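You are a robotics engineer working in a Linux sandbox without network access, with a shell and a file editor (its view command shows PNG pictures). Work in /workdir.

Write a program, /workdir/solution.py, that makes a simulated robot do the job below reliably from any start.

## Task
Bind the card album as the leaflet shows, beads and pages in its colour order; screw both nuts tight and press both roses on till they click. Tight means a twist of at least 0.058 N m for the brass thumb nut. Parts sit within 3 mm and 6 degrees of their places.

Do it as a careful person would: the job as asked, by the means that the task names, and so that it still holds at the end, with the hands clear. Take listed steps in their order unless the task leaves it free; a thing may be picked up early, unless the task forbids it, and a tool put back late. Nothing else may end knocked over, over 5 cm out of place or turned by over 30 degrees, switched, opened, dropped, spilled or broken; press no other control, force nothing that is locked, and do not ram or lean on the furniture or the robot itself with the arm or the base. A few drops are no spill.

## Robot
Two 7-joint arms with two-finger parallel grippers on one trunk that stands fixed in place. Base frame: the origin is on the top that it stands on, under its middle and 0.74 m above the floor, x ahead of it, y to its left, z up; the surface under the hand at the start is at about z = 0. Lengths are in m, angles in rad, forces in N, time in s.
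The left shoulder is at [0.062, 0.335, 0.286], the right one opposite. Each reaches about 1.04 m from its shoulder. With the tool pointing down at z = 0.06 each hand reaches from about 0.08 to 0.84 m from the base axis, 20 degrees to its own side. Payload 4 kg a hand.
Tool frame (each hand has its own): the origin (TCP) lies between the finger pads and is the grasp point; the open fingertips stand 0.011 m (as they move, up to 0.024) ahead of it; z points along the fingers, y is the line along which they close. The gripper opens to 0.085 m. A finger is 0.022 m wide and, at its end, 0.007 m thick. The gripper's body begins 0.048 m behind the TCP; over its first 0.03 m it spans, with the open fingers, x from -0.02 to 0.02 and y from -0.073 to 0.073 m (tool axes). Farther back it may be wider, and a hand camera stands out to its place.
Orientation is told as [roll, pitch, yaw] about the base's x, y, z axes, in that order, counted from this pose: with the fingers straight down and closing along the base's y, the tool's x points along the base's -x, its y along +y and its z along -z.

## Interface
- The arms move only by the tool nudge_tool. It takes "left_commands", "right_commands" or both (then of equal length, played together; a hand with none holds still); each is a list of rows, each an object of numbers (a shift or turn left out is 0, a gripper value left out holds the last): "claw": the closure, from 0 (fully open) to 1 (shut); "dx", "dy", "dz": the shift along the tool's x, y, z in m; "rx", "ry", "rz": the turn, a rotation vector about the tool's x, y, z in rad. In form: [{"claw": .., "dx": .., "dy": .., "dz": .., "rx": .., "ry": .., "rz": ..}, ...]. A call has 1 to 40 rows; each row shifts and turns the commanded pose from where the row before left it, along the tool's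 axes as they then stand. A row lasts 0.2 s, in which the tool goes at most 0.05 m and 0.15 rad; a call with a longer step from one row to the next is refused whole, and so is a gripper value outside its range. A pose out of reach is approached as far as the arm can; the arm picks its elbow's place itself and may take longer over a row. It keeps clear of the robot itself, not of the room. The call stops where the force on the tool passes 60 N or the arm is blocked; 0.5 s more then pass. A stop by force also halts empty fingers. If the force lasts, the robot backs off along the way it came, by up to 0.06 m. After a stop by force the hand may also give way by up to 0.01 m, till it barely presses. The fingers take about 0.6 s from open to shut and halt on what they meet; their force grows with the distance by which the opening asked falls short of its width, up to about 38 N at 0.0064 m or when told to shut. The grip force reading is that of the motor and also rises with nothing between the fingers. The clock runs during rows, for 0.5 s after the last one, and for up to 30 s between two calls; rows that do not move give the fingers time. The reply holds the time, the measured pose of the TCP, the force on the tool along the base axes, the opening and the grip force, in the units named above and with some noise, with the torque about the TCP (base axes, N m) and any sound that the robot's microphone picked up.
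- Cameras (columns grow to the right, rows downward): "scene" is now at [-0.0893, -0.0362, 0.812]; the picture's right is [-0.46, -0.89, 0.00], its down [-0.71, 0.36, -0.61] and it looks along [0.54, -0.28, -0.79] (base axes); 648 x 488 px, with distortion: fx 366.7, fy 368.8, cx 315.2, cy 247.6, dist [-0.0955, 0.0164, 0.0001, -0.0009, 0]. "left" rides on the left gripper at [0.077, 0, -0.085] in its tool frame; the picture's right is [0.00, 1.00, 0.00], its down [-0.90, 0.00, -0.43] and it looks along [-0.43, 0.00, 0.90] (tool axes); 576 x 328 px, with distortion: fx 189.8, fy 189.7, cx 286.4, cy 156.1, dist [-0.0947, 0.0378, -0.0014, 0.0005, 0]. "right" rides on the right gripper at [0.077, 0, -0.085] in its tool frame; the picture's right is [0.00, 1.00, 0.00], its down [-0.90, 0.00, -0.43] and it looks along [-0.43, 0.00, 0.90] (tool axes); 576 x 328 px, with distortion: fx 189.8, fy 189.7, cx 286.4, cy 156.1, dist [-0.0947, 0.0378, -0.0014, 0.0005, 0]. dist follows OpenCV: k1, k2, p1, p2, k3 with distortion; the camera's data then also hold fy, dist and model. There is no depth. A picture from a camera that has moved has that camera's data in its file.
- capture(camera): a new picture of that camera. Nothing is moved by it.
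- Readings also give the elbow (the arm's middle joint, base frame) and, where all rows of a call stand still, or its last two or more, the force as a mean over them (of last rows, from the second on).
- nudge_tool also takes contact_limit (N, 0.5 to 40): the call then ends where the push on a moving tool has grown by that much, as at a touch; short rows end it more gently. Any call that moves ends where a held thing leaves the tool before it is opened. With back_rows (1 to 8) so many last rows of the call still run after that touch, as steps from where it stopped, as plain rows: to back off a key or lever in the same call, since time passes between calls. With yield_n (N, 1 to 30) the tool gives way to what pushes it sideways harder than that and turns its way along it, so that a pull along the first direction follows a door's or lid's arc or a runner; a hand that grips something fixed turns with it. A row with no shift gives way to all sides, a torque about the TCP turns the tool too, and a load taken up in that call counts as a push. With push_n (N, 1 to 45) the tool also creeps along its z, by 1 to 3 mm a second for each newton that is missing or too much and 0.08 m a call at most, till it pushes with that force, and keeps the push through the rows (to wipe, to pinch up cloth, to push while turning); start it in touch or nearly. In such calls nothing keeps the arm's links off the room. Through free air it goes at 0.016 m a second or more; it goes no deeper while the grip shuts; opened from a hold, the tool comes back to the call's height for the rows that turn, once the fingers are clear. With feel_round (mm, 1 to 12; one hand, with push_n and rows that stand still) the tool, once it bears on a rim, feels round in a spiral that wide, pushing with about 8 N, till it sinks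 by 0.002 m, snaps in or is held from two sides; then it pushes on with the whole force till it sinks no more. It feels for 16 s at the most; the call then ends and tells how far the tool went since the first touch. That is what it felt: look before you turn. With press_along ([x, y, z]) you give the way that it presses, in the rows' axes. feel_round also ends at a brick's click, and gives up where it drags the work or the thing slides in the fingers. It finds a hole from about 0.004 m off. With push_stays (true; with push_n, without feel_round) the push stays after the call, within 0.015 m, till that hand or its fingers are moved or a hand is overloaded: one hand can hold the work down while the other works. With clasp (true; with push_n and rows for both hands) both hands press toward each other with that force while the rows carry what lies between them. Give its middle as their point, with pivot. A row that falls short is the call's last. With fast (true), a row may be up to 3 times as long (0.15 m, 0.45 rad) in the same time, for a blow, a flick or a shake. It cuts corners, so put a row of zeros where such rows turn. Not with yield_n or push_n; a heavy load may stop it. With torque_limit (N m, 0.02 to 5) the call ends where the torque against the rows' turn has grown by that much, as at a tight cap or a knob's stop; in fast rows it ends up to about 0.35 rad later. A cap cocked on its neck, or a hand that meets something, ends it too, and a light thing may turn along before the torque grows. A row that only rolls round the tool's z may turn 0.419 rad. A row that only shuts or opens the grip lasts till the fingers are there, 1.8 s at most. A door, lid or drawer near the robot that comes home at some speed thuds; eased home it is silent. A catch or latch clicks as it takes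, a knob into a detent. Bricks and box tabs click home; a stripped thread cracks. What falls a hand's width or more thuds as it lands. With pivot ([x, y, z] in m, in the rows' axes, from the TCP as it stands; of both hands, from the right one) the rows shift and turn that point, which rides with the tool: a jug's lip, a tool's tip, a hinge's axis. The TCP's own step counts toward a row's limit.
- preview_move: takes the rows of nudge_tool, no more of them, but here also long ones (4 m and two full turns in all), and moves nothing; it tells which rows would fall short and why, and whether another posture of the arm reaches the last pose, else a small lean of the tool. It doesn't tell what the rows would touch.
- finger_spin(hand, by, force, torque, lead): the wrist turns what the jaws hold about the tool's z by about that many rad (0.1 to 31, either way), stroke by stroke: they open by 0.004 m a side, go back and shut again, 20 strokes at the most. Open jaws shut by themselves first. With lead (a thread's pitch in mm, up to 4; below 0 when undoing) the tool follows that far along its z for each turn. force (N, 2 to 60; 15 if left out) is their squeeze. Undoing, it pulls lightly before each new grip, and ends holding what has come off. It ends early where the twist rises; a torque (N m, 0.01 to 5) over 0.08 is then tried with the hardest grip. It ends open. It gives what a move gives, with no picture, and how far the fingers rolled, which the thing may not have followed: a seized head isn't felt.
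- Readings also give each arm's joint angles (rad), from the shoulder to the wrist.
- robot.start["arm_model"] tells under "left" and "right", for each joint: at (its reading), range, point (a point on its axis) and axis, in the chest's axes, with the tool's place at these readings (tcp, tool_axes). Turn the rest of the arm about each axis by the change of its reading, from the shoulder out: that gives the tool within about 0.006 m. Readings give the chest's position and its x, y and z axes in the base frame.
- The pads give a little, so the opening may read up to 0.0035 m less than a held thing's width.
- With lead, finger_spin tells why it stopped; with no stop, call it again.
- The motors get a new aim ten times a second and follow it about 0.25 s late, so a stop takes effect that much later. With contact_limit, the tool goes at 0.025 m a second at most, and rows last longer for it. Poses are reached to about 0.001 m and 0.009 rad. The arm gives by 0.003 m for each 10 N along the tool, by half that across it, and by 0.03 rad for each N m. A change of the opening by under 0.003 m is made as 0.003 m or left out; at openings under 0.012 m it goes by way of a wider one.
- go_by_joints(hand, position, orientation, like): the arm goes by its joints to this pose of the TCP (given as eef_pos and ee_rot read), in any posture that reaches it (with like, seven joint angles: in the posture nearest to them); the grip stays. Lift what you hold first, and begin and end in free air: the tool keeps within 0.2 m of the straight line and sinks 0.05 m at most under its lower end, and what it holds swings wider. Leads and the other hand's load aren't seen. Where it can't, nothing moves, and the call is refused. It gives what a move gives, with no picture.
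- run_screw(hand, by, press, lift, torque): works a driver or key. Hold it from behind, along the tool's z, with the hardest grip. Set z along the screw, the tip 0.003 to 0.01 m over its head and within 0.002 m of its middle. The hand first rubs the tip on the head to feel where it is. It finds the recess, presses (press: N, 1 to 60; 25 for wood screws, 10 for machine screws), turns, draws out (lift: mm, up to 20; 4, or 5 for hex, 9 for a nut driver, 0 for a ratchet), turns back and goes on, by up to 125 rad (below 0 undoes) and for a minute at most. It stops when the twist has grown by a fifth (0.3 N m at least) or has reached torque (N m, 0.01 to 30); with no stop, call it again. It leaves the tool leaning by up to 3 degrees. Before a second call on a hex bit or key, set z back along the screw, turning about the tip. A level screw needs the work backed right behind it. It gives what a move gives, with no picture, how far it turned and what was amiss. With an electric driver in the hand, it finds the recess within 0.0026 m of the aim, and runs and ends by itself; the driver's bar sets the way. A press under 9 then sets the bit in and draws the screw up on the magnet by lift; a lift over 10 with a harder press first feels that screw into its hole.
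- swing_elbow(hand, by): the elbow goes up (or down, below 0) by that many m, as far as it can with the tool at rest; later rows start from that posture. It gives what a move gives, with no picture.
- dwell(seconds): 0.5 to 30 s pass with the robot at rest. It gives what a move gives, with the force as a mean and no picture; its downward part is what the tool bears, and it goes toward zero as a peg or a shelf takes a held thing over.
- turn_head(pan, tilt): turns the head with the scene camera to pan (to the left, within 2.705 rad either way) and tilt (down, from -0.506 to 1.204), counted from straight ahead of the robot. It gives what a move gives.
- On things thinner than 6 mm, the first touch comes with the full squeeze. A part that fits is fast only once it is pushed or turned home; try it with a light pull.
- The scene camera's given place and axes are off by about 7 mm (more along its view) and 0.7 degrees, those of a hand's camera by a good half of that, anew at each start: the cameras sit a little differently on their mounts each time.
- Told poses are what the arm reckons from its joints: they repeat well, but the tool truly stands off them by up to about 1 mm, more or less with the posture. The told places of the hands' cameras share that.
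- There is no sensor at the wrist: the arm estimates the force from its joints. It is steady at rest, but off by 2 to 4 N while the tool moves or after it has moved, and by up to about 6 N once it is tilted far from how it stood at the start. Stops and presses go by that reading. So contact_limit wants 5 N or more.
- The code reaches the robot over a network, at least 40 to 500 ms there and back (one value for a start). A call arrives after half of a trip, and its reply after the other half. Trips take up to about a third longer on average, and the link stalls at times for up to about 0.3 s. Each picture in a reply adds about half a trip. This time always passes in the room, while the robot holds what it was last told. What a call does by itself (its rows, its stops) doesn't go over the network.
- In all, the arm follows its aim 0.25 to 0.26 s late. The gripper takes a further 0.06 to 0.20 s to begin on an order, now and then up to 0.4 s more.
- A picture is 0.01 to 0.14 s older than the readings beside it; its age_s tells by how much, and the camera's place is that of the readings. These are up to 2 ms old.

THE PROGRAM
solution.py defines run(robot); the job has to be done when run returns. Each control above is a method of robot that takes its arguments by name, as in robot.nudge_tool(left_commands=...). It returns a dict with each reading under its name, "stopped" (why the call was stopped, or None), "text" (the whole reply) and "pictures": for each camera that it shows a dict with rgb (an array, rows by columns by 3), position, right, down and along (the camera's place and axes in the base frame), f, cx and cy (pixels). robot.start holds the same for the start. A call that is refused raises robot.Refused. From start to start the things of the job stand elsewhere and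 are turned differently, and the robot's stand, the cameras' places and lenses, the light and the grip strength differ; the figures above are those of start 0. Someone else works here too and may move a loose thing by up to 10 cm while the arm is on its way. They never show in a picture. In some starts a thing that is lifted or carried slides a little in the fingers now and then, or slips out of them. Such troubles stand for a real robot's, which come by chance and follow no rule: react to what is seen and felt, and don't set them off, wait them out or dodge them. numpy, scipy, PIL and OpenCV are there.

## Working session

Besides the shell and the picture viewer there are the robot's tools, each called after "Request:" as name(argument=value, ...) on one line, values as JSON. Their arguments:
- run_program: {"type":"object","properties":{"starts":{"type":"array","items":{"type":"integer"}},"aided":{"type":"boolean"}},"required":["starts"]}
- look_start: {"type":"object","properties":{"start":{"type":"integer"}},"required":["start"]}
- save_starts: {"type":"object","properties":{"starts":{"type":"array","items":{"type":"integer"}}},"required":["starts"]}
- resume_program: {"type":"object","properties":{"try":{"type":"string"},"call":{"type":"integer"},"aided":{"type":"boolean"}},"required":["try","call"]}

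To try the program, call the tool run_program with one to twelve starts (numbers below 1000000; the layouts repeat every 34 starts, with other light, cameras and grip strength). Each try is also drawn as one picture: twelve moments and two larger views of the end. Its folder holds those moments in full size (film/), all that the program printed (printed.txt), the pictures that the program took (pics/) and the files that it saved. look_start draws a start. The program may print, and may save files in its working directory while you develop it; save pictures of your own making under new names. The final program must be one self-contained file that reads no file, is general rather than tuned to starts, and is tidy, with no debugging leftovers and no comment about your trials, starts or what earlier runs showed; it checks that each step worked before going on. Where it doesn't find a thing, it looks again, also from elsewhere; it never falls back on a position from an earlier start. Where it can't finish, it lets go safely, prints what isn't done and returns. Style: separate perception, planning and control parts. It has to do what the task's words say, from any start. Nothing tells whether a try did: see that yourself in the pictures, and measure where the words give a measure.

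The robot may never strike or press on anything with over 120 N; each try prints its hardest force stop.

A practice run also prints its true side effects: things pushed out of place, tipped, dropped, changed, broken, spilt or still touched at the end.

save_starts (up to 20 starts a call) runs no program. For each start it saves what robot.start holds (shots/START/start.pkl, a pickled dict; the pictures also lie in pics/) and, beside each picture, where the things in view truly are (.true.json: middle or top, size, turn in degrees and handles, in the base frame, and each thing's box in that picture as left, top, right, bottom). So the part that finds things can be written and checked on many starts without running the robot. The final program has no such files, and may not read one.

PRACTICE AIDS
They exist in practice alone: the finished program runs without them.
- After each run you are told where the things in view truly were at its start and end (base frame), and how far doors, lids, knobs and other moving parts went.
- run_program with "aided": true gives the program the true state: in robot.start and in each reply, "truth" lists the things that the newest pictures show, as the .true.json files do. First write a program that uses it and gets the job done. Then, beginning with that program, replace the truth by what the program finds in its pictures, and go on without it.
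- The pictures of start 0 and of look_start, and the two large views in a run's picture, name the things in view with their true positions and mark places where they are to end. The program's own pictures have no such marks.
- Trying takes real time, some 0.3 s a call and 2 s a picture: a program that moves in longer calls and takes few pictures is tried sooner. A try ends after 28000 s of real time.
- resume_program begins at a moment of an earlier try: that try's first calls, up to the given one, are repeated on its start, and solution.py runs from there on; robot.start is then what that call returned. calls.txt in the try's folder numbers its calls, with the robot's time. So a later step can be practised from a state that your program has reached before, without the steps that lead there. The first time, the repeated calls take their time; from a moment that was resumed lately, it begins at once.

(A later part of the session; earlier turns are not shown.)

```bash
cd /workdir && cat src/h_planner.py && cat src/g_kinematics.py
```

```text
# ======================================================================================
# Planning: clearance, routes, grasps and places to set things down
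# ======================================================================================

TRAVEL_HEIGHT = 0.13  # of the TCP; a held thing then clears the posts
HUB = np.array([0.48, -0.25, 0.28])  # of the TCP, where the arm has room to change its posture
USUAL_POSTURE = np.array([-0.5, 0.6, -1.5, 2.1, 0.65, 1.1, 1.8])
YAWS = np.radians(np.arange(0, 360, 10))
SPINS = np.radians([0, 15, -15, 30, -30])  # of the hand against the album, with the posts in sight
LEANS = np.radians([0, 10, -10, 20, -20, 30, -30, 40, 50, 58])


class Relief:
    """The height of whatever stands on the table, in cells of a millimetre."""

    CORNER, CELLS = np.array([0.0, -0.56]), np.array([1150, 900])

    def __init__(self, scene, bodies):
        self.heights = np.zeros(self.CELLS, np.float32)
        (x, y), width = scene.table.mat_half + 0.001, SHEET_HALF_WIDTH + 0.01
        fixed = [scene.table.mat(corners_of(-x, x, -y, y, MAT_TOP))]
        for height in np.arange(0.008, SHEET_LENGTH * np.cos(SHEET_LEAN) + 0.008, 0.008):
            front = (height - 0.008) * np.tan(SHEET_LEAN) - 0.002
            fixed.append(scene.leaflet(corners_of(-width, width, front, 0.3, height)))
        for body in sorted(fixed + bodies, key=lambda body: body[:, 2].max()):
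            outline = cv2.convexHull(np.ascontiguousarray(self.cells(body)[:, ::-1]))
            cv2.fillConvexPoly(self.heights, outline, float(body[:, 2].max()))

    def cells(self, points):
        return ((points[..., :2] - self.CORNER) * 1000 + 0.5).astype(np.int32)

    def clearance(self, points):
        """How far a set of points, along the last axis but one, could sink."""
        i, j = np.moveaxis(np.clip(self.cells(points), 0, self.CELLS - 1), -1, 0)
        return (points[..., 2] - self.heights[i, j]).min(-1)


def box_surface(low, high, spacing):
    points = lattice(*[np.linspace(a, b, int((b - a) / spacing) + 2) for a, b in zip(low, high)])
    return points[(np.isclose(points, low) | np.isclose(points, high)).any(1)]


@functools.lru_cache(maxsize=None)
def hand_points(opening, margin=0.002):
    """Points all over the hand, grown sideways by the margin."""
    grow = np.array([margin, margin, 0.0])
    boxes = [*finger_boxes(opening), *WRIST_BOXES]
    spacings = [0.007, 0.012, 0.02, 0.03] * 2 + [0.03, 0.05, 0.07, 0.035]
    return np.vstack([box_surface(low - grow, high + grow, spacing)
                      for (low, high), spacing in zip(boxes, spacings)]).astype(np.float32)


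def underside(shape, margin=0.0):
    """Points of a thing's underside."""
    if isinstance(shape, Round):
        return np.vstack([prism(np.zeros(3), shape.radius + margin, shape.height), np.zeros(3)])
    return lattice(*[np.linspace(-half, half, 13) for half in BOARD_HALF + margin], [0.0])


def jaw_opening(shape):
    """The opening with which the fingers come down round a thing."""
    return round(2 * (shape if isinstance(shape, Round) else KNOB).radius + 0.012, 3)


def centred(thing):
    """A thing in the tool frame, once the shutting fingers have squared it up between them."""
    shape, handle = thing.handle
    middle, axis = handle(Z * shape.shoulder / 2), handle.R[:, 2]
    squared = unit(axis * [1, 0, 1]) if abs(axis[1]) < 0.6 else Y * np.sign(axis[1])
    return Thing(thing.kind, Pose(middle * [1, 0, 1], turn_onto(axis, squared)) @ thing.pose.shifted(-middle))


def landing_cost(thing, tilt):
    """How far from ready a round part is once it is let go with its axis at this angle from upright."""
    if thing.shape is BEAD:
        tilt = min(tilt, np.pi - tilt)
    if tilt < 0.8:
        return tilt**2
    return 1.5 if abs(tilt - np.pi / 2) < 0.13 else 4.0


def landings(thing, axis_in_tool, lean):
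    """The leans at which to set down a thing that was taken with this lean, as (cost, lean), the best first."""
    is_board = isinstance(thing.shape, Board)
    ends = lean + np.linspace(-0.2, 0.2, 21) if is_board else LEANS
    tilts = [np.arccos(np.clip((tool_axes(0, end) @ axis_in_tool)[2], -1, 1)) for end in ends]
    return sorted((landing_cost(thing, tilt) + 0.1 * abs(end) * (not is_board), end) for tilt, end in zip(tilts, ends))


def viewpoint(axes, target, height=TRAVEL_HEIGHT, upward=0.0):
    """The tool's pose from which the target shows that many rad above the middle of the picture."""
    sight = axes @ turn(Y * (upward - 0.445)) @ Z
    camera_height = height + (axes @ CAMERA_IN_TOOL)[2]
    return Pose(target + sight * (camera_height - target[2]) / sight[2] - axes @ CAMERA_IN_TOOL, axes)


class Planner:
    def __init__(self, kinematics, scene):
        self.kinematics, self.scene = kinematics, scene

    def relief(self, target):
        """The relief of the scene with this thing in it, less its handle."""
        others = [thing for thing in self.scene.loose + self.scene.album.things() if thing is not target]
        return Relief(self.scene, [body for thing in others for body in thing.bodies(0.001)] + target.bodies(0.001)[1:])

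    def route(self, start, joints, goal, load=np.zeros((0, 3))):
        """Poses that lead up, across and down to the goal with the joints at the end, or None."""
        points = np.vstack([hand_points(0.04), load])
        relief = Relief(self.scene, [body for thing in self.scene.album.things() for body in thing.bodies(0.005)])
        high_start, high_goal = (pose.at_height(max(pose.p[2], TRAVEL_HEIGHT)) for pose in (start, goal))
        least = min(0.012, relief.clearance(np.array([high_start(points), high_goal(points)])).min() - 0.002)
        middle = self.scene.table.mat.p[1]
        aside = [pose.shifted(Y * min(0.0, middle - pose.p[1])) for pose in (high_start, high_goal)]
        hub = np.array([0.5, middle, TRAVEL_HEIGHT])
        spin = wrap(lean_and_yaw(goal.R)[1] - lean_and_yaw(start.R)[1])
        turns = sorted((-1, 0, 1), key=lambda extra: abs(spin + 2 * np.pi * extra))
        for extra in [extra for extra in turns if abs(joints[6] + spin + 2 * np.pi * extra) < 4.6]:
            for leave, arrive in ((high_start, high_goal), aside, (Pose(hub, start.R), Pose(hub, goal.R))):
                across = line(high_start, leave) + line(leave, arrive, extra) + line(arrive, high_goal)
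                poses = line(start, high_start) + across + line(high_goal, goal)
                if all(relief.clearance(pose(points)) > least for pose in across):
                    end = self.kinematics.follow(poses, joints)
                    if end is not None:
                        return poses, end
        return None

    def way_back(self, joints):
        """Postures that lead clear of the leaflet to the usual one at the hub, or none."""
        usual = self.kinematics.inverse(Pose(HUB, TOOL_DOWN), USUAL_POSTURE, SWIVEL)
        usual[6] = np.clip(joints[6], -2.4, 2.4)
        relief, points = Relief(self.scene, []), hand_points(0.04)
        if any(relief.clearance(self.kinematics.forward(posture)[0](points)) < 0.08
               for posture in np.linspace(joints, usual, 20)):
            return []
        return np.linspace(joints, usual, int(np.abs(usual - joints).max()) + 2)[1:]

    def grasps(self, thing, yaws, leans, near_yaw):
        """Poses of the tool that take the thing, the best first, each with its lean."""
        handle, pose = thing.handle
        relief, opening = self.relief(thing), jaw_opening(thing.shape)
        core = pose(np.linspace(0.05, 0.95, 8)[:, None] * Z * handle.shoulder)
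        middle, tip = core.mean(0), fingertip(2 * handle.radius)
        tight = np.vstack([hand_points(opening), hand_points(round(2 * handle.radius, 3))[:80]])
        loose = hand_points(opening, 0.006)
        found = []
        for yaw, lean in itertools.product(yaws, leans):
            axes = tool_axes(yaw, lean)
            if not self.kinematics.reaches(middle - tip * axes[:, 2], axes):
                continue
            offsets = np.arange(-0.009, 0.0091, 0.003)
            places = middle - tip * axes[:, 2] + offsets[:, None] * tool_axes(yaw)[:, 0]
            room = relief.clearance(places[:, None] + tight @ axes.T) - 0.0025
            sink = np.minimum(room, 0.008)
            places[:, 2] -= sink
            local = (core - places[:, None]) @ axes
            inside = np.minimum(0.011 - np.abs(local[..., 0]), tip - local[..., 2])
            hold = np.clip(inside / 0.004, 0, 1).mean(1)
            cramped = relief.clearance(places[:, None] + loose @ axes.T) < 0
            costs = 2 * (1 - hold) + 0.5 * cramped + 12 * np.abs(offsets)
            best = np.argmin(costs)
            if hold[best] > 0.2:
                axis = pose.R[:, 2] @ axes
                cost = costs[best] + 0.8 * abs(lean) + 0.6 * abs(axis[1]) + 0.08 * abs(wrap(yaw - near_yaw))
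                found.append((cost + landings(thing, axis, lean)[0][0], Pose(places[best], axes), lean))
        return [grasp[1:] for grasp in sorted(found, key=lambda grasp: grasp[0])]

    def is_easy_to_take(self, thing):
        """Whether the hand could come down squarely on a board that lies so."""
        if isinstance(thing.shape, Round):
            return True
        flat = Thing(thing.kind, Pose.level(*thing.pose.p[:2], MAT_TOP, thing.pose.yaw))
        return len(self.grasps(flat, flat.pose.yaw + SPINS, [0.0], 0.0)) >= 3

    def parkings(self, thing, in_hand, lean, start, reserved=(), ignoring=()):
        """Poses of the tool that set the thing down on free mat in easy reach, the best first."""
        table, is_board = self.scene.table, isinstance(thing.shape, Board)
        others = [other for other in self.scene.loose if other is not thing and other not in ignoring]
        bodies = [body for other in others + list(reserved) + self.scene.album.things() for body in other.bodies(0.002)]
        relief = Relief(self.scene, bodies)
        spots = table.mat(lattice(*[np.arange(0.025 - half, half - 0.025, 0.012) for half in table.mat_half], [0.0]))
        spots = spots[self.kinematics.reaches(spots * 1.0, TOOL_DOWN)
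                      & (np.abs(np.linalg.norm((spots - self.kinematics.shoulder)[:, :2], axis=1) - 0.49) < 0.19)]
        held = Thing(thing.kind, in_hand)
        handle = held.handle[1](Z * held.handle[0].height / 2)
        footprint = in_hand(underside(thing.shape, 0.003))
        around = ring(0.022, count=16) * (thing.shape.radius / 0.022 + 0.9) if not is_board else np.zeros((1, 3))
        hand = hand_points(jaw_opening(thing.shape))
        found = []
        for yaw in YAWS[::2]:
            axes = tool_axes(yaw, lean)
            lowest = (np.vstack([in_hand(underside(thing.shape)), hand]) @ axes.T)[:, 2].min()
            places = spots - axes @ handle * [1, 1, 0] + Z * (MAT_TOP - lowest)
            places = places[self.kinematics.reaches(places, axes)]
            room = np.vstack([footprint @ axes.T, around + axes @ handle]) * [1, 1, 0] + lowest * Z
            places = places[relief.clearance(places[:, None] + room.astype(np.float32)) > -0.001]
            if is_board:
                places = places[table.off_mat(places + axes @ in_hand.p) < -0.03]
            overhang = np.maximum(table.off_mat(places[:, None] + room[::6]), 0).max(1)
            costs = (np.linalg.norm(places - start.p, axis=1) + 10 * overhang
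                     + 0.1 * abs(wrap(yaw - lean_and_yaw(start.R)[1])))
            found += [(costs[index], Pose(places[index], axes)) for index in np.argsort(costs)[:40]]
        return (pose for _, pose in sorted(found, key=lambda parking: parking[0])
                if relief.clearance(pose(hand)) > -0.001)


# ======================================================================================
# Planning: the arm's joints
# ======================================================================================

SWIVEL = 0.7  # how far the elbow stands outward from straight up
ROW_SHIFT, ROW_TURN = 0.045, 0.14


class Kinematics:
    def __init__(self, start, side):
        model = start["arm_model"][side]
        chest = Pose(np.array(start["chest position"]), np.array(start["chest axes"]).T)
        self.zero, self.limits = np.array(model["at"]), np.array(model["range"])
        self.points, self.axes = chest(model["point"]), unit(np.array(model["axis"]) @ chest.R.T)
        self.tool = chest @ Pose(np.array(model["tcp"]), np.array(model["tool_axes"]).T)
        self.shoulder = self.points[1]
        self.wrist_in_tool = self.tool.inverse()(self.points[5]) * Z

    def forward(self, joints):
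        """The tool's pose, and each joint's place and axis."""
        R, p, places, axes = np.eye(3), np.zeros(3), [], []
        for point, axis, angle in zip(self.points, self.axes, joints - self.zero):
            places.append(R @ point + p)
            axes.append(R @ axis)
            R = R @ turn(axis * angle)
            p = places[-1] - R @ point
        return Pose(p, R) @ self.tool, np.array(places), np.array(axes)

    def swivel(self, joints):
        places = self.forward(joints)[1]
        line = unit(places[5] - places[1])
        up, elbow = unit(Z - line[2] * line), places[3] - places[1]
        return np.arctan2(elbow @ np.cross(line, up), elbow @ up)

    def inverse(self, goal, joints, swivel=None):
        """The nearest joint angles that reach the goal, or None."""
        for _ in range(30):
            pose, places, axes = self.forward(joints)
            error = np.r_[goal.p - pose.p, 0.3 * cv2.Rodrigues(goal.R @ pose.R.T)[0][:, 0]]
            slopes = np.hstack([np.cross(axes, pose.p - places), 0.3 * axes]).T
            if swivel is not None:
                now = self.swivel(joints)
                nudged = [self.swivel(joints + nudge) for nudge in 1e-4 * np.eye(7)]
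                slopes = np.vstack([slopes, 0.1 * (np.array(nudged) - now) / 1e-4])
                error = np.r_[error, 0.1 * (swivel - now)]
            if np.abs(error).max() < 5e-4:
                return joints
            step = slopes.T @ np.linalg.solve(slopes @ slopes.T + 1e-4 * np.eye(len(error)), error)
            joints = joints + step * min(1.0, 0.4 / np.abs(step).max())
        return None

    def follow(self, poses, joints):
        """The joint angles after these poses, or None where one is out of reach or near a stop."""
        spare = np.minimum(0.1, np.abs(self.limits - joints[:, None]).min(1) - 0.03)
        for pose in poses:
            joints = self.inverse(pose, joints)
            if joints is None or np.any(np.abs(joints - self.limits.mean(1)) > np.ptp(self.limits, axis=1) / 2 - spare):
                return None
        return joints

    def reaches(self, places, axes):
        """Whether the wrist is at an easy distance with the TCP at these places and lifted from them."""
        wrist = places + axes @ self.wrist_in_tool - self.shoulder
        lifted = wrist + (TRAVEL_HEIGHT - places[..., 2:]) * Z
        near, far = np.sort([np.linalg.norm(wrist, axis=-1), np.linalg.norm(lifted, axis=-1)], axis=0)
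        return (near > 0.27) & (far < 0.715) & (np.linalg.norm(wrist[..., :2], axis=-1) > 0.25)


def lean_and_yaw(axes):
    """Tool axes as a lean, given as a rotation vector, followed by a turn about the vertical."""
    lean = turn_onto(-Z, axes[:, 2])
    yaw = Pose(np.zeros(3), lean.T @ axes @ TOOL_DOWN).yaw
    return rotation_vector(lean) @ turn(Z * yaw), yaw


def line(start, goal, extra_turns=0, step=ROW_SHIFT):
    """Poses a row apart, straight from start to goal; the yaw takes the short way plus whole turns."""
    (lean, yaw), (goal_lean, goal_yaw) = lean_and_yaw(start.R), lean_and_yaw(goal.R)
    spin = wrap(goal_yaw - yaw) + 2 * np.pi * extra_turns
    rows = max(np.linalg.norm(goal.p - start.p) / step, (abs(spin) + np.linalg.norm(goal_lean - lean)) / ROW_TURN)
    return [Pose(start.p + share * (goal.p - start.p),
                 turn(Z * (yaw + share * spin)) @ turn(lean + share * (goal_lean - lean)) @ TOOL_DOWN)
            for share in np.linspace(0, 1, int(np.ceil(rows - 1e-6)) + 1)[1:]]
```

```bash
cd /workdir && cat src/j_job.py
```

```text
# ======================================================================================
# Control: the job
# ======================================================================================

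GRIP_LIFT = 0.0006  # a thing rises by so much as the fingers squeeze it
LEFT_HAND_REST = np.array([0.40, 0.13, 0.53])
SURVEY = [Pose(np.array(place), tool_axes(np.radians(yaw), lean)) for *place, yaw, lean in (
    (0.25, -0.19, 0.20, 0, 0), (0.41, -0.2, 0.17, 0, 0), (0.57, -0.2, 0.17, 0, 0), (0.55, -0.17, 0.15, -90, 0),
    (0.79, -0.2, 0.17, -179, 0.35), (0.66, -0.2, 0.17, -179, 0), (0.50, -0.2, 0.17, -179, 0))]


class GaveUp(Exception):
    pass


class Handler:
    """Looks for the loose things, takes them and sets them down."""

    def __init__(self, robot):
        self.robot, self.hand = robot, Hand(robot, "right")
        self.kinematics = Kinematics(robot.start, "right")
        self.scene = self.planner = self.held = None
        self.random = np.random.default_rng()

    def make_ready(self):
        """Takes the left hand out of the way, and brings the right elbow outward."""
        left = Hand(self.robot, "left")
        left.move(Pose(LEFT_HAND_REST, left.command.R))
        self.hand.take_posture(SURVEY[0], self.kinematics.inverse(SURVEY[0], USUAL_POSTURE, SWIVEL))

    def survey(self, shift):
        """Pictures of the whole mat, free of their colour cast."""
        views = []
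        for pose in SURVEY:
            self.hand.move(pose.shifted(shift))
            views.append(self.hand.look())
        gains = colour_gains(views)
        self.hand.gains *= gains
        for view in views:
            view.rgb *= gains
        return views

    def read_order(self, table):
        """Faces the leaflet; returns its pose and the order of its beads and pages."""
        for x, y, z in ((0, -0.12, 0.19), (0.05, -0.14, 0.2), (-0.05, -0.12, 0.18), (0, -0.09, 0.19)):
            self.hand.move(Pose(np.array([table.mat.p[0] + x, y, z]), tool_axes(-np.pi / 2, 1.2)))
            view = self.hand.look()
            leaflet, score = find_leaflet(view, table)
            order = read_leaflet(view, leaflet) if score > 0.25 else None
            note("leaflet", score, order)
            if order:
                return leaflet, order
        raise GaveUp("the leaflet could not be read")

    def explore(self):
        """Calibrates the camera, finds the things and reads the leaflet; returns its order."""
        for shift in (np.zeros(3), 0.03 * Y, -0.04 * Y):
            views = self.survey(shift)
            self.hand.mount, boards = calibrate(views)
            table = find_table(views, boards)
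            if table and any(board.kind == "back cover" for board in boards):
                break
        else:
            raise GaveUp("the back cover could not be found on the mat")
        back = next(board for board in boards if board.kind == "back cover")
        boards.remove(back)
        leaflet, order = self.read_order(table)
        self.scene = Scene(table, leaflet, Album(Pose.level(*back.pose.p[:2], MAT_TOP, back.pose.yaw)), boards)
        self.planner = Planner(self.kinematics, self.scene)
        for view in views:
            self.scene.notice(view)
        return order

    def search(self):
        """Looks over the whole mat again, each time from a little elsewhere."""
        note("search")
        self.straighten()
        shift = self.random.uniform(-1, 1, 3) * [0.02, 0.05, 0.0]
        for pose in SURVEY:
            if self.travel(pose.shifted(shift), FULL_OPENING):
                view = self.hand.look()
                self.scene.notice_boards(view, search=True)
                self.scene.notice(view)

    def route(self, goal):
        load = self.held.pose(underside(self.held.shape)) if self.held else np.zeros((0, 3))
        return self.planner.route(self.hand.command, self.hand.joints, goal, load)

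    def travel(self, goal, opening=None):
        """Goes to the goal by way of the travelling height; returns whether it got there."""
        route = self.route(goal)
        if route is None or self.hand.follow(route[0], opening):
            return False
        error = goal.inverse() @ self.hand.pose
        note("fell short", error.p * 1e3, rotation_vector(error.R)) if np.linalg.norm(error.p) > 0.003 else None
        return np.linalg.norm(error.p) < 0.005 and np.linalg.norm(rotation_vector(error.R)) < 0.05

    def straighten(self):
        """Brings the arm back to its usual posture if the elbow has wandered or the wrist has flipped."""
        hand = self.hand
        if hand.joints[5] < 0 or abs(self.kinematics.swivel(hand.joints) - SWIVEL) > 0.7:
            note("straighten", hand.joints, self.kinematics.swivel(hand.joints))
            if not self.travel(Pose(HUB, tool_axes(lean_and_yaw(hand.pose.R)[1])), FULL_OPENING):
                hand.rise(HUB[2])
            for joints in self.planner.way_back(hand.joints):
                if not hand.take_posture(self.kinematics.forward(joints)[0], joints):
                    break
            note("straightened", hand.joints, self.kinematics.swivel(hand.joints))

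    def first_grasp(self, thing, yaws=YAWS, leans=LEANS):
        """The best grasp that the arm can get to, and its lean."""
        grasps = self.planner.grasps(thing, yaws, leans, self.scene.album.pose.yaw)
        return next((grasp for grasp in grasps[:25] if self.route(grasp[0])), (None, None))

    def go_to_see(self, thing, grasp):
        """Brings the camera near the thing, with the hand turned as for the grasp or else any way."""
        upward = 0.2 if isinstance(thing.shape, Board) else 0.1
        yaw = lean_and_yaw(grasp.R)[1] if grasp else self.random.choice(YAWS)
        yaws = sorted(YAWS[::3], key=lambda other: abs(wrap(other - yaw)))
        choices = ([grasp.R] if grasp else []) + [tool_axes(yaw, lean) for lean in (0.0, 0.35, 0.7) for yaw in yaws]
        poses = (viewpoint(axes, thing.middle, height, upward) for axes in choices for height in (TRAVEL_HEIGHT, 0.17))
        relief, points = Relief(self.scene, []), hand_points(FULL_OPENING)
        return any(self.travel(pose, FULL_OPENING) for pose in poses
                   if self.kinematics.reaches(pose.p, pose.R) and relief.clearance(pose(points)) > 0.015)

    def examine(self, thing, grasp):
        """Looks closely at a thing; returns what lies there and how, or None."""
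        if not self.go_to_see(thing, grasp):
            return None
        view = self.hand.look()
        self.scene.notice(view)
        seen = nearest([other for other in self.scene.loose if isinstance(other.shape, type(thing.shape))],
                       thing.middle, 0.02)
        if seen is None:
            return None
        if isinstance(seen.shape, Round):
            seen.pose = fit_part(view, seen, self.scene.table, thing.pose.R[:, 2]).pose
        else:
            seen.pose = fit_board(view, seen).pose
        note("examined", seen.kind, seen.pose.p, np.degrees(seen.pose.tilt), support([view], seen.shape, seen.pose))
        return seen

    def take(self, thing, grasp):
        """Grips the thing and lifts it; returns whether it is in the hand."""
        hand, shape = self.hand, thing.shape
        above = 0.022 * Z
        if not self.travel(grasp.shifted(above), jaw_opening(shape)):
            return False
        view = hand.look()
        spread = slack(0.002, 0.0002, 0, 0.02 * isinstance(shape, Board))
        pose = fit_pose([view], shape, thing.pose, spread, (3, 2, 1.5))
        shift = Thing(thing.kind, pose).handle[1].p - thing.handle[1].p
        note("hover", shift * 1e3, support([view], shape, pose), view.outline(shape, pose)[3])
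        kind = thing.kind
        if shape is BEAD and self.is_ready(thing):
            thing.kind = name_bead(view, pose)
        if support([view], shape, pose) < 0.3 or np.linalg.norm(shift) > 0.004 or thing.kind != kind:
            hand.rise(TRAVEL_HEIGHT)
            return False
        grasp = grasp.shifted(shift * [1, 1, 0])
        hand.follow(line(hand.command, grasp, step=0.004), rest=0, contact_limit=TOUCH)
        in_hand = hand.pose.inverse() @ pose.shifted(GRIP_LIFT * Z)
        if hand.pose.p[2] < grasp.p[2] + 0.003:
            hand.set_opening(0.0)
            if self.grips(thing):
                self.held = centred(Thing(thing.kind, in_hand))
                note("gripped", hand.opening, self.held.pose.p * 1e3, in_hand.p * 1e3)
                self.scene.loose.remove(thing)
                hand.rise(TRAVEL_HEIGHT)
                return self.still_holds()
            hand.set_opening(jaw_opening(shape))
        hand.rise(TRAVEL_HEIGHT)
        return False

    def grips(self, thing):
        handle = thing.handle[0]
        return handle.shoulder - 0.004 < self.hand.opening < np.hypot(2 * handle.radius, handle.height) + 0.001

    def still_holds(self):
        """Whether the thing is still in the hand; if not, it is looked for."""
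        if self.held and not self.grips(self.held):
            note("lost", self.held.kind, self.hand.pose.p)
            self.held = None
            self.search()
        return self.held is not None

    def parking(self, lean, reserved):
        """Where to set down the held thing, which was taken with this lean; off the reserved places if it can be."""
        held = self.held
        ends = [end for _, end in landings(held, held.pose.R[:, 2], lean)[:4]]
        for kept, end in itertools.product([reserved, ()] if reserved else [()], ends):
            poses = list(self.planner.parkings(held, held.pose, end, self.hand.command, kept))
            for pose in poses[:40] + poses[40::6]:
                if self.planner.is_easy_to_take(Thing(held.kind, pose @ held.pose)) and self.route(pose):
                    return pose
        raise GaveUp(f"there is no room to set down the {held.kind}")

    def set_down(self, lean, reserved=()):
        """Puts the held thing on a free place of the mat, as near to flat as the lean allows."""
        hand, held, parking = self.hand, self.held, self.parking(lean, reserved)
        arrived = self.travel(parking.shifted(0.014 * Z))
        if self.still_holds() and arrived:
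            hand.lower_gently(parking.p[2] - 0.001)
            self.release()
            pose = parking @ held.pose
            if isinstance(held.shape, Round) and pose.tilt < 1.3:
                pose = Pose.level(*Thing(held.kind, pose).middle[:2], MAT_TOP)
            self.scene.loose.append(Thing(held.kind, pose, 0.0))

    def release(self):
        self.hand.set_opening(jaw_opening(self.held.shape) - 0.003)
        self.held = None
        self.hand.rise(TRAVEL_HEIGHT)

    def make_room(self, board, in_hand, lean):
        """Moves small parts aside if the board could not be set down anywhere; returns whether it did."""
        lean, start = landings(board, in_hand.R[:, 2], lean)[0][1], self.hand.command
        if next(self.planner.parkings(board, in_hand, lean, start), None):
            return False
        parts = [thing for thing in self.scene.loose if isinstance(thing.shape, Round)]
        places = [Thing(board.kind, pose @ in_hand) for pose in
                  self.planner.parkings(board, in_hand, lean, start, ignoring=parts)]

        def in_the_way(place):
            return [part for part in parts
                    if outside_rectangle(place.pose.inverse()(part.middle), BOARD_HALF) < part.shape.radius + 0.008]

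        if not places:
            raise GaveUp(f"there is no room to set down the {board.kind}")
        place = min(places, key=lambda place: len(in_the_way(place)))
        for part in in_the_way(place):
            part = self.examine(part, self.first_grasp(part)[0])
            if part:
                self.bring_near(part, [place])
        return True

    def bring_near(self, thing, reserved=()):
        """Takes a thing however it can be taken, and sets it down where it is easier to take."""
        grasp, lean = self.first_grasp(thing)
        if grasp is None:
            return
        if isinstance(thing.shape, Board):
            if self.make_room(thing, grasp.inverse() @ thing.pose, lean):
                return
            if thing.pose.p[2] > MAT_TOP + 0.004:
                reserved = [thing]  # something is hidden under it
        note("bring near", thing.kind, np.degrees(lean_and_yaw(grasp.R)[1]), np.degrees(lean))
        if self.take(thing, grasp):
            self.set_down(lean, reserved)

    def is_ready(self, thing):
        """Whether it lies flat on the mat."""
        return thing.pose.R[2, 2] > np.cos(0.04) and self.scene.table.off_mat(thing.middle) < -0.003

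    def choose(self, kind, tried, misnamed):
        """The thing to try next, or None; if misnamed, a small part of any name will do."""
        small = isinstance(SHAPES[kind], Round)
        tries = {thing: sum(np.linalg.norm(thing.middle - place) < 0.02 for place in tried) + (thing.kind != kind)
                 for thing in self.scene.loose
                 if thing.kind == kind or misnamed and small and isinstance(thing.shape, Round)}

        def cost(thing):
            return (np.linalg.norm(thing.middle - self.scene.album.pose.p) + 0.2 * (not self.is_ready(thing))
                    + 10 * self.scene.table.off_mat(thing.middle).clip(0) + tries[thing])

        return min((thing for thing in tries if tries[thing] < 2), key=cost, default=None)

    def fetch(self, kind, spins):
        """Takes a thing of this kind from straight above; a board with the hand at one of these angles to it."""
        for searches in range(6):
            if searches:
                self.search()
            tried = []
            while len(tried) < 8 and (thing := self.choose(kind, tried, searches > 0)):
                self.straighten()
                again = any(np.linalg.norm(thing.middle - place) < 0.02 for place in tried)
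                tried.append(thing.middle)
                grasp = None if again else self.upright_grasp(thing, spins) or self.first_grasp(thing)[0]
                thing = self.examine(thing, grasp)
                if thing and thing.kind == kind:
                    grasp = self.upright_grasp(thing, spins)
                    if grasp is None:
                        self.bring_near(thing)
                    elif self.take(thing, grasp):
                        return
        raise GaveUp(f"no {kind} could be taken")

    def upright_grasp(self, thing, spins):
        if not self.is_ready(thing):
            return None
        if isinstance(thing.shape, Round):
            return self.first_grasp(thing, YAWS, [0.0])[0]
        grasps = (self.first_grasp(thing, [thing.pose.yaw + spin], [0.0])[0] for spin in spins)
        return next((grasp for grasp in grasps if grasp), None)


class Binder(Handler):
    """Puts the album together."""

    def __init__(self, robot):
        super().__init__(robot)
        self.steps = None

    def spins(self):
        """The angles to the album at which the hand can work over it, the squarest first."""
        album = self.scene.album
        spins = [spin for spin in SPINS if all(
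            self.route(Pose(album.pose(place + 0.05 * Z), tool_axes(album.pose.yaw + spin + more)))
            for place, more in ((POSTS[0], 0.08), (POSTS[1], -0.08)))]
        if not spins:
            raise GaveUp("the album lies out of reach")
        return spins

    def inspect(self, spin):
        """Looks at the album from over its button, and from higher if it has moved; returns the picture."""
        album = self.scene.album
        for height in (TRAVEL_HEIGHT, TRAVEL_HEIGHT, 0.26, TRAVEL_HEIGHT, 0.3, TRAVEL_HEIGHT):
            before = album.pose
            over = Pose(before(BUTTON), tool_axes(before.yaw + spin)).at_height(height)
            if self.travel(over, FULL_OPENING):
                view = self.hand.look()
                found = album.locate(view)
                note("album", found, (album.pose.p - before.p) * 1e3, np.degrees(wrap(album.pose.yaw - before.yaw)),
                     support([view], album.posts(), album.pose))
                if found and height == TRAVEL_HEIGHT and np.linalg.norm(album.pose.p - before.p) < 0.01:
                    return view
        raise GaveUp(f"the {album.top().kind} is not where it belongs")

    def measure_held(self, view):
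        """Finds how the thing sits in the fingers; returns whether it sits well enough to go on."""
        held = self.held
        fit = fit_held(view, held)
        note("held", (fit.pose.p - held.pose.p) * 1e3, rotation_vector(fit.pose.R @ held.pose.R.T) * 1e3, fit.score)
        if fit.score > (0.6 if isinstance(held.shape, Board) else 0.25):
            held.pose = fit.pose
            return held.pose.tilt < 0.2
        return False

    def over_seat(self, seat, height, spin):
        """The tool's pose that holds the thing level over its seat, at this height in the album."""
        album, held = self.scene.album, self.held
        goal = album.pose @ seat.at_height(height)
        if isinstance(held.shape, Board):
            return goal @ held.pose.inverse()
        axes = tool_axes(album.pose.yaw + spin)
        axes = turn_onto(axes @ held.pose.R[:, 2], Z) @ axes
        return Pose(goal.p - axes @ held.pose.p, axes)

    def hover(self, seat, height, spin):
        """Brings the held thing beside its pins and looks; returns the picture if the thing sits well."""
        shape = self.held.shape
        aside = self.scene.album.pose.R @ X * (0.022 if isinstance(shape, Board) else shape.radius)
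        arrived = self.travel(self.over_seat(seat, height, spin).shifted(aside))
        view = self.hand.look() if self.still_holds() and arrived else None
        return view if view and self.measure_held(view) else None

    def line_up(self, seat, tip, spin):
        """Brings the held thing just over pins whose tips are at this height; returns whether it is there."""
        hand, album, board = self.hand, self.scene.album, isinstance(self.held.shape, Board)
        view = self.hover(seat, tip + 0.008, spin)
        if view is None:
            return False
        view = view.without(Thing(self.held.kind, view.tool @ self.held.pose).bodies(0.0005) + album.caps())
        pins = Stud(seat.p) if self.held.kind == "rose" else album.posts()
        note("posts", support([view], pins, album.pose), album.is_in_place(view))
        if not album.refine(view, pins) and not album.is_in_place(view):
            return False
        goal = self.over_seat(seat, tip + 0.003, spin)
        hand.approach(goal, self.held.pose(POSTS if board else np.zeros((1, 3))))
        note("lined up", (hand.pose.p - goal.p) * 1e3, rotation_vector(hand.pose.R @ goal.R.T) * 1e3)
        return True

    def sink_to(self, depth, seat, spin):
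        """Lowers the held thing this far past the posts' tips; returns whether it went."""
        hand = self.hand
        went = hand.press_down(self.over_seat(seat, POST_TOP - depth, spin).p[2], TOUCH)
        if went and isinstance(self.held.shape, Board):
            self.measure_held(hand.look())
            holes = (hand.pose @ self.held.pose)(POSTS)[:, 2] - MAT_TOP - POST_TOP
            note("holes", holes * 1e3)
            return holes.max() < 0.004 - depth
        return went

    def thread(self, seat, spin):
        """Slides the held bead or board down the posts; returns whether it has reached its seat."""
        if not self.sink_to(0.0065, seat, spin):
            note("missed the tips", (self.hand.pose.p - self.over_seat(seat, POST_TOP, spin).p) * 1e3)
            return False
        step = self.over_seat(seat, POST_TOP - THREAD_LENGTH, spin).p[2]
        self.hand.circle_down(step + 0.001, step - 0.003)
        if not self.sink_to(min(0.0145, POST_TOP - seat.p[2] + 0.001), seat, spin):
            note("caught on the step", (self.hand.pose.p - self.over_seat(seat, POST_TOP, spin).p) * 1e3)
            return False
        handle = (self.hand.pose @ self.held.pose)(BUTTON * isinstance(self.held.shape, Board))
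        seated = self.hand.pose.p[2] - handle[2] + MAT_TOP + seat.p[2]
        return self.hand.press_down(seated - 0.001, 8.0)

    def start_nut(self, seat, spin):
        """Sets the held nut on its post and gives it its first turns; returns whether it went on."""
        hand, tip = self.hand, self.over_seat(seat, POST_TOP, spin).p[2]
        hand.lower_gently(tip - 0.007, 5.0)
        if hand.pose.p[2] > tip - 0.0025:
            hand.circle_down(tip, tip - 0.0035)
        note("nut touch", (hand.pose.p[2] - tip) * 1e3)
        if hand.pose.p[2] > tip - 0.0025:
            return False
        hand.twist(17.0)
        return True

    def tighten(self, nut):
        """Screws a started nut down till it is tight, with a look at the album between the turns."""
        album, hand = self.scene.album, self.hand
        for angle in (11.0,) + (3.0,) * 7:
            self.straighten()
            spin = self.spins()[0]
            place = album.pose(nut.pose(Z * (0.0055 + fingertip(2 * NUT.radius))))
            grip = Pose(place, tool_axes(album.pose.yaw + spin))
            if self.travel(grip.shifted(0.015 * Z), jaw_opening(NUT)):
                hand.lower_gently(grip.p[2])
                tight = hand.pose.p[2] < grip.p[2] + 0.003 and hand.twist(angle)
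                hand.rise(TRAVEL_HEIGHT)
                if album.is_seated(self.inspect(spin), nut) and tight:
                    return
        raise GaveUp("a nut could not be screwed tight")

    def press_on(self, seat, spin):
        """Presses the held rose onto its stud; returns whether it clicked."""
        hand, home = self.hand, self.over_seat(seat, seat.p[2], spin).p[2]

        def clicked():
            return "snap" in hand.heard or "click" in hand.heard

        def on_stud():
            return hand.pose.p[2] < home + STUD_HEIGHT / 2

        hand.heard = ""
        hand.lower_gently(home - 0.002, 5.0)
        note("rose", (hand.pose.p - self.over_seat(seat, seat.p[2], spin).p) * 1e3, hand.heard.strip())
        if not clicked() and not on_stud():
            hand.follow([], rest=10, push_n=30, feel_round=3)
        for force in (15, 28, 40):
            if not clicked() and on_stud():
                hand.lower_gently(home - 0.018, force)
        return clicked()

    def put_on(self, seat, spin):
        """Fits the held thing to the album and lets go of it; returns whether it did."""
        kind = self.held.kind
        fit = {"nut": self.start_nut, "rose": self.press_on}.get(kind, self.thread)
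        tip = seat.p[2] + STUD_HEIGHT if kind == "rose" else POST_TOP
        if isinstance(self.held.shape, Board) and not self.hover(seat, tip + 0.05, spin):
            return False
        for _ in range(3):
            if not self.line_up(seat, tip, spin):
                break
            if fit(seat, spin):
                self.release()
                return True
            self.hand.rise(TRAVEL_HEIGHT, step=0.008)
        return False

    def add(self, kind, index):
        """Fetches the first or second thing of a kind, puts it on and sees that it is there."""
        album = self.scene.album
        for _ in range(5):
            self.straighten()
            spins, thing = self.spins(), Thing(kind, album.seat(kind, index))
            self.fetch(kind, spins)
            if self.put_on(thing.pose, spins[0]):
                album.fitted.append(thing)
                if album.is_seated(self.inspect(spins[0]), thing, 0.007 if kind == "nut" else 0.003):
                    return self.tighten(thing) if kind == "nut" else None
                album.fitted.pop()
                self.search()
            elif self.still_holds():
                self.set_down(0.0)
            self.inspect(spins[0])
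        raise GaveUp(f"the {kind} could not be fitted")

    def bind(self):
        self.make_ready()
        order = self.explore()
        self.steps = [(kind, index) for kind in order + ["front cover", "nut", "rose"]
                      for index in range(1 if isinstance(SHAPES[kind], Board) else 2)]
        self.straighten()
        self.inspect(self.spins()[0])
        self.work()

    def work(self):
        while self.steps:
            self.add(*self.steps[0])
            self.steps.pop(0)

    def stand_clear(self):
        """Sets down what the hand may still hold, and lifts it well clear."""
        if self.held:
            with contextlib.suppress(GaveUp):
                self.set_down(0.0)
        if self.held:
            self.hand.lower_gently(MAT_TOP)
            self.release()
        self.hand.rise(max(self.hand.pose.p[2], 0.22))


def run(robot):
    binder = Binder(robot)
    try:
        binder.bind()
    except (GaveUp, robot.Refused) as reason:
        left = ", ".join(kind for kind, _ in binder.steps) if binder.steps else "the whole album"
        print(f"Not finished, as {reason}. Not done: {left}.")
    else:
        print("The album is bound: both nuts came tight and both roses clicked.")
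    with contextlib.suppress(robot.Refused):
        binder.stand_clear()
```

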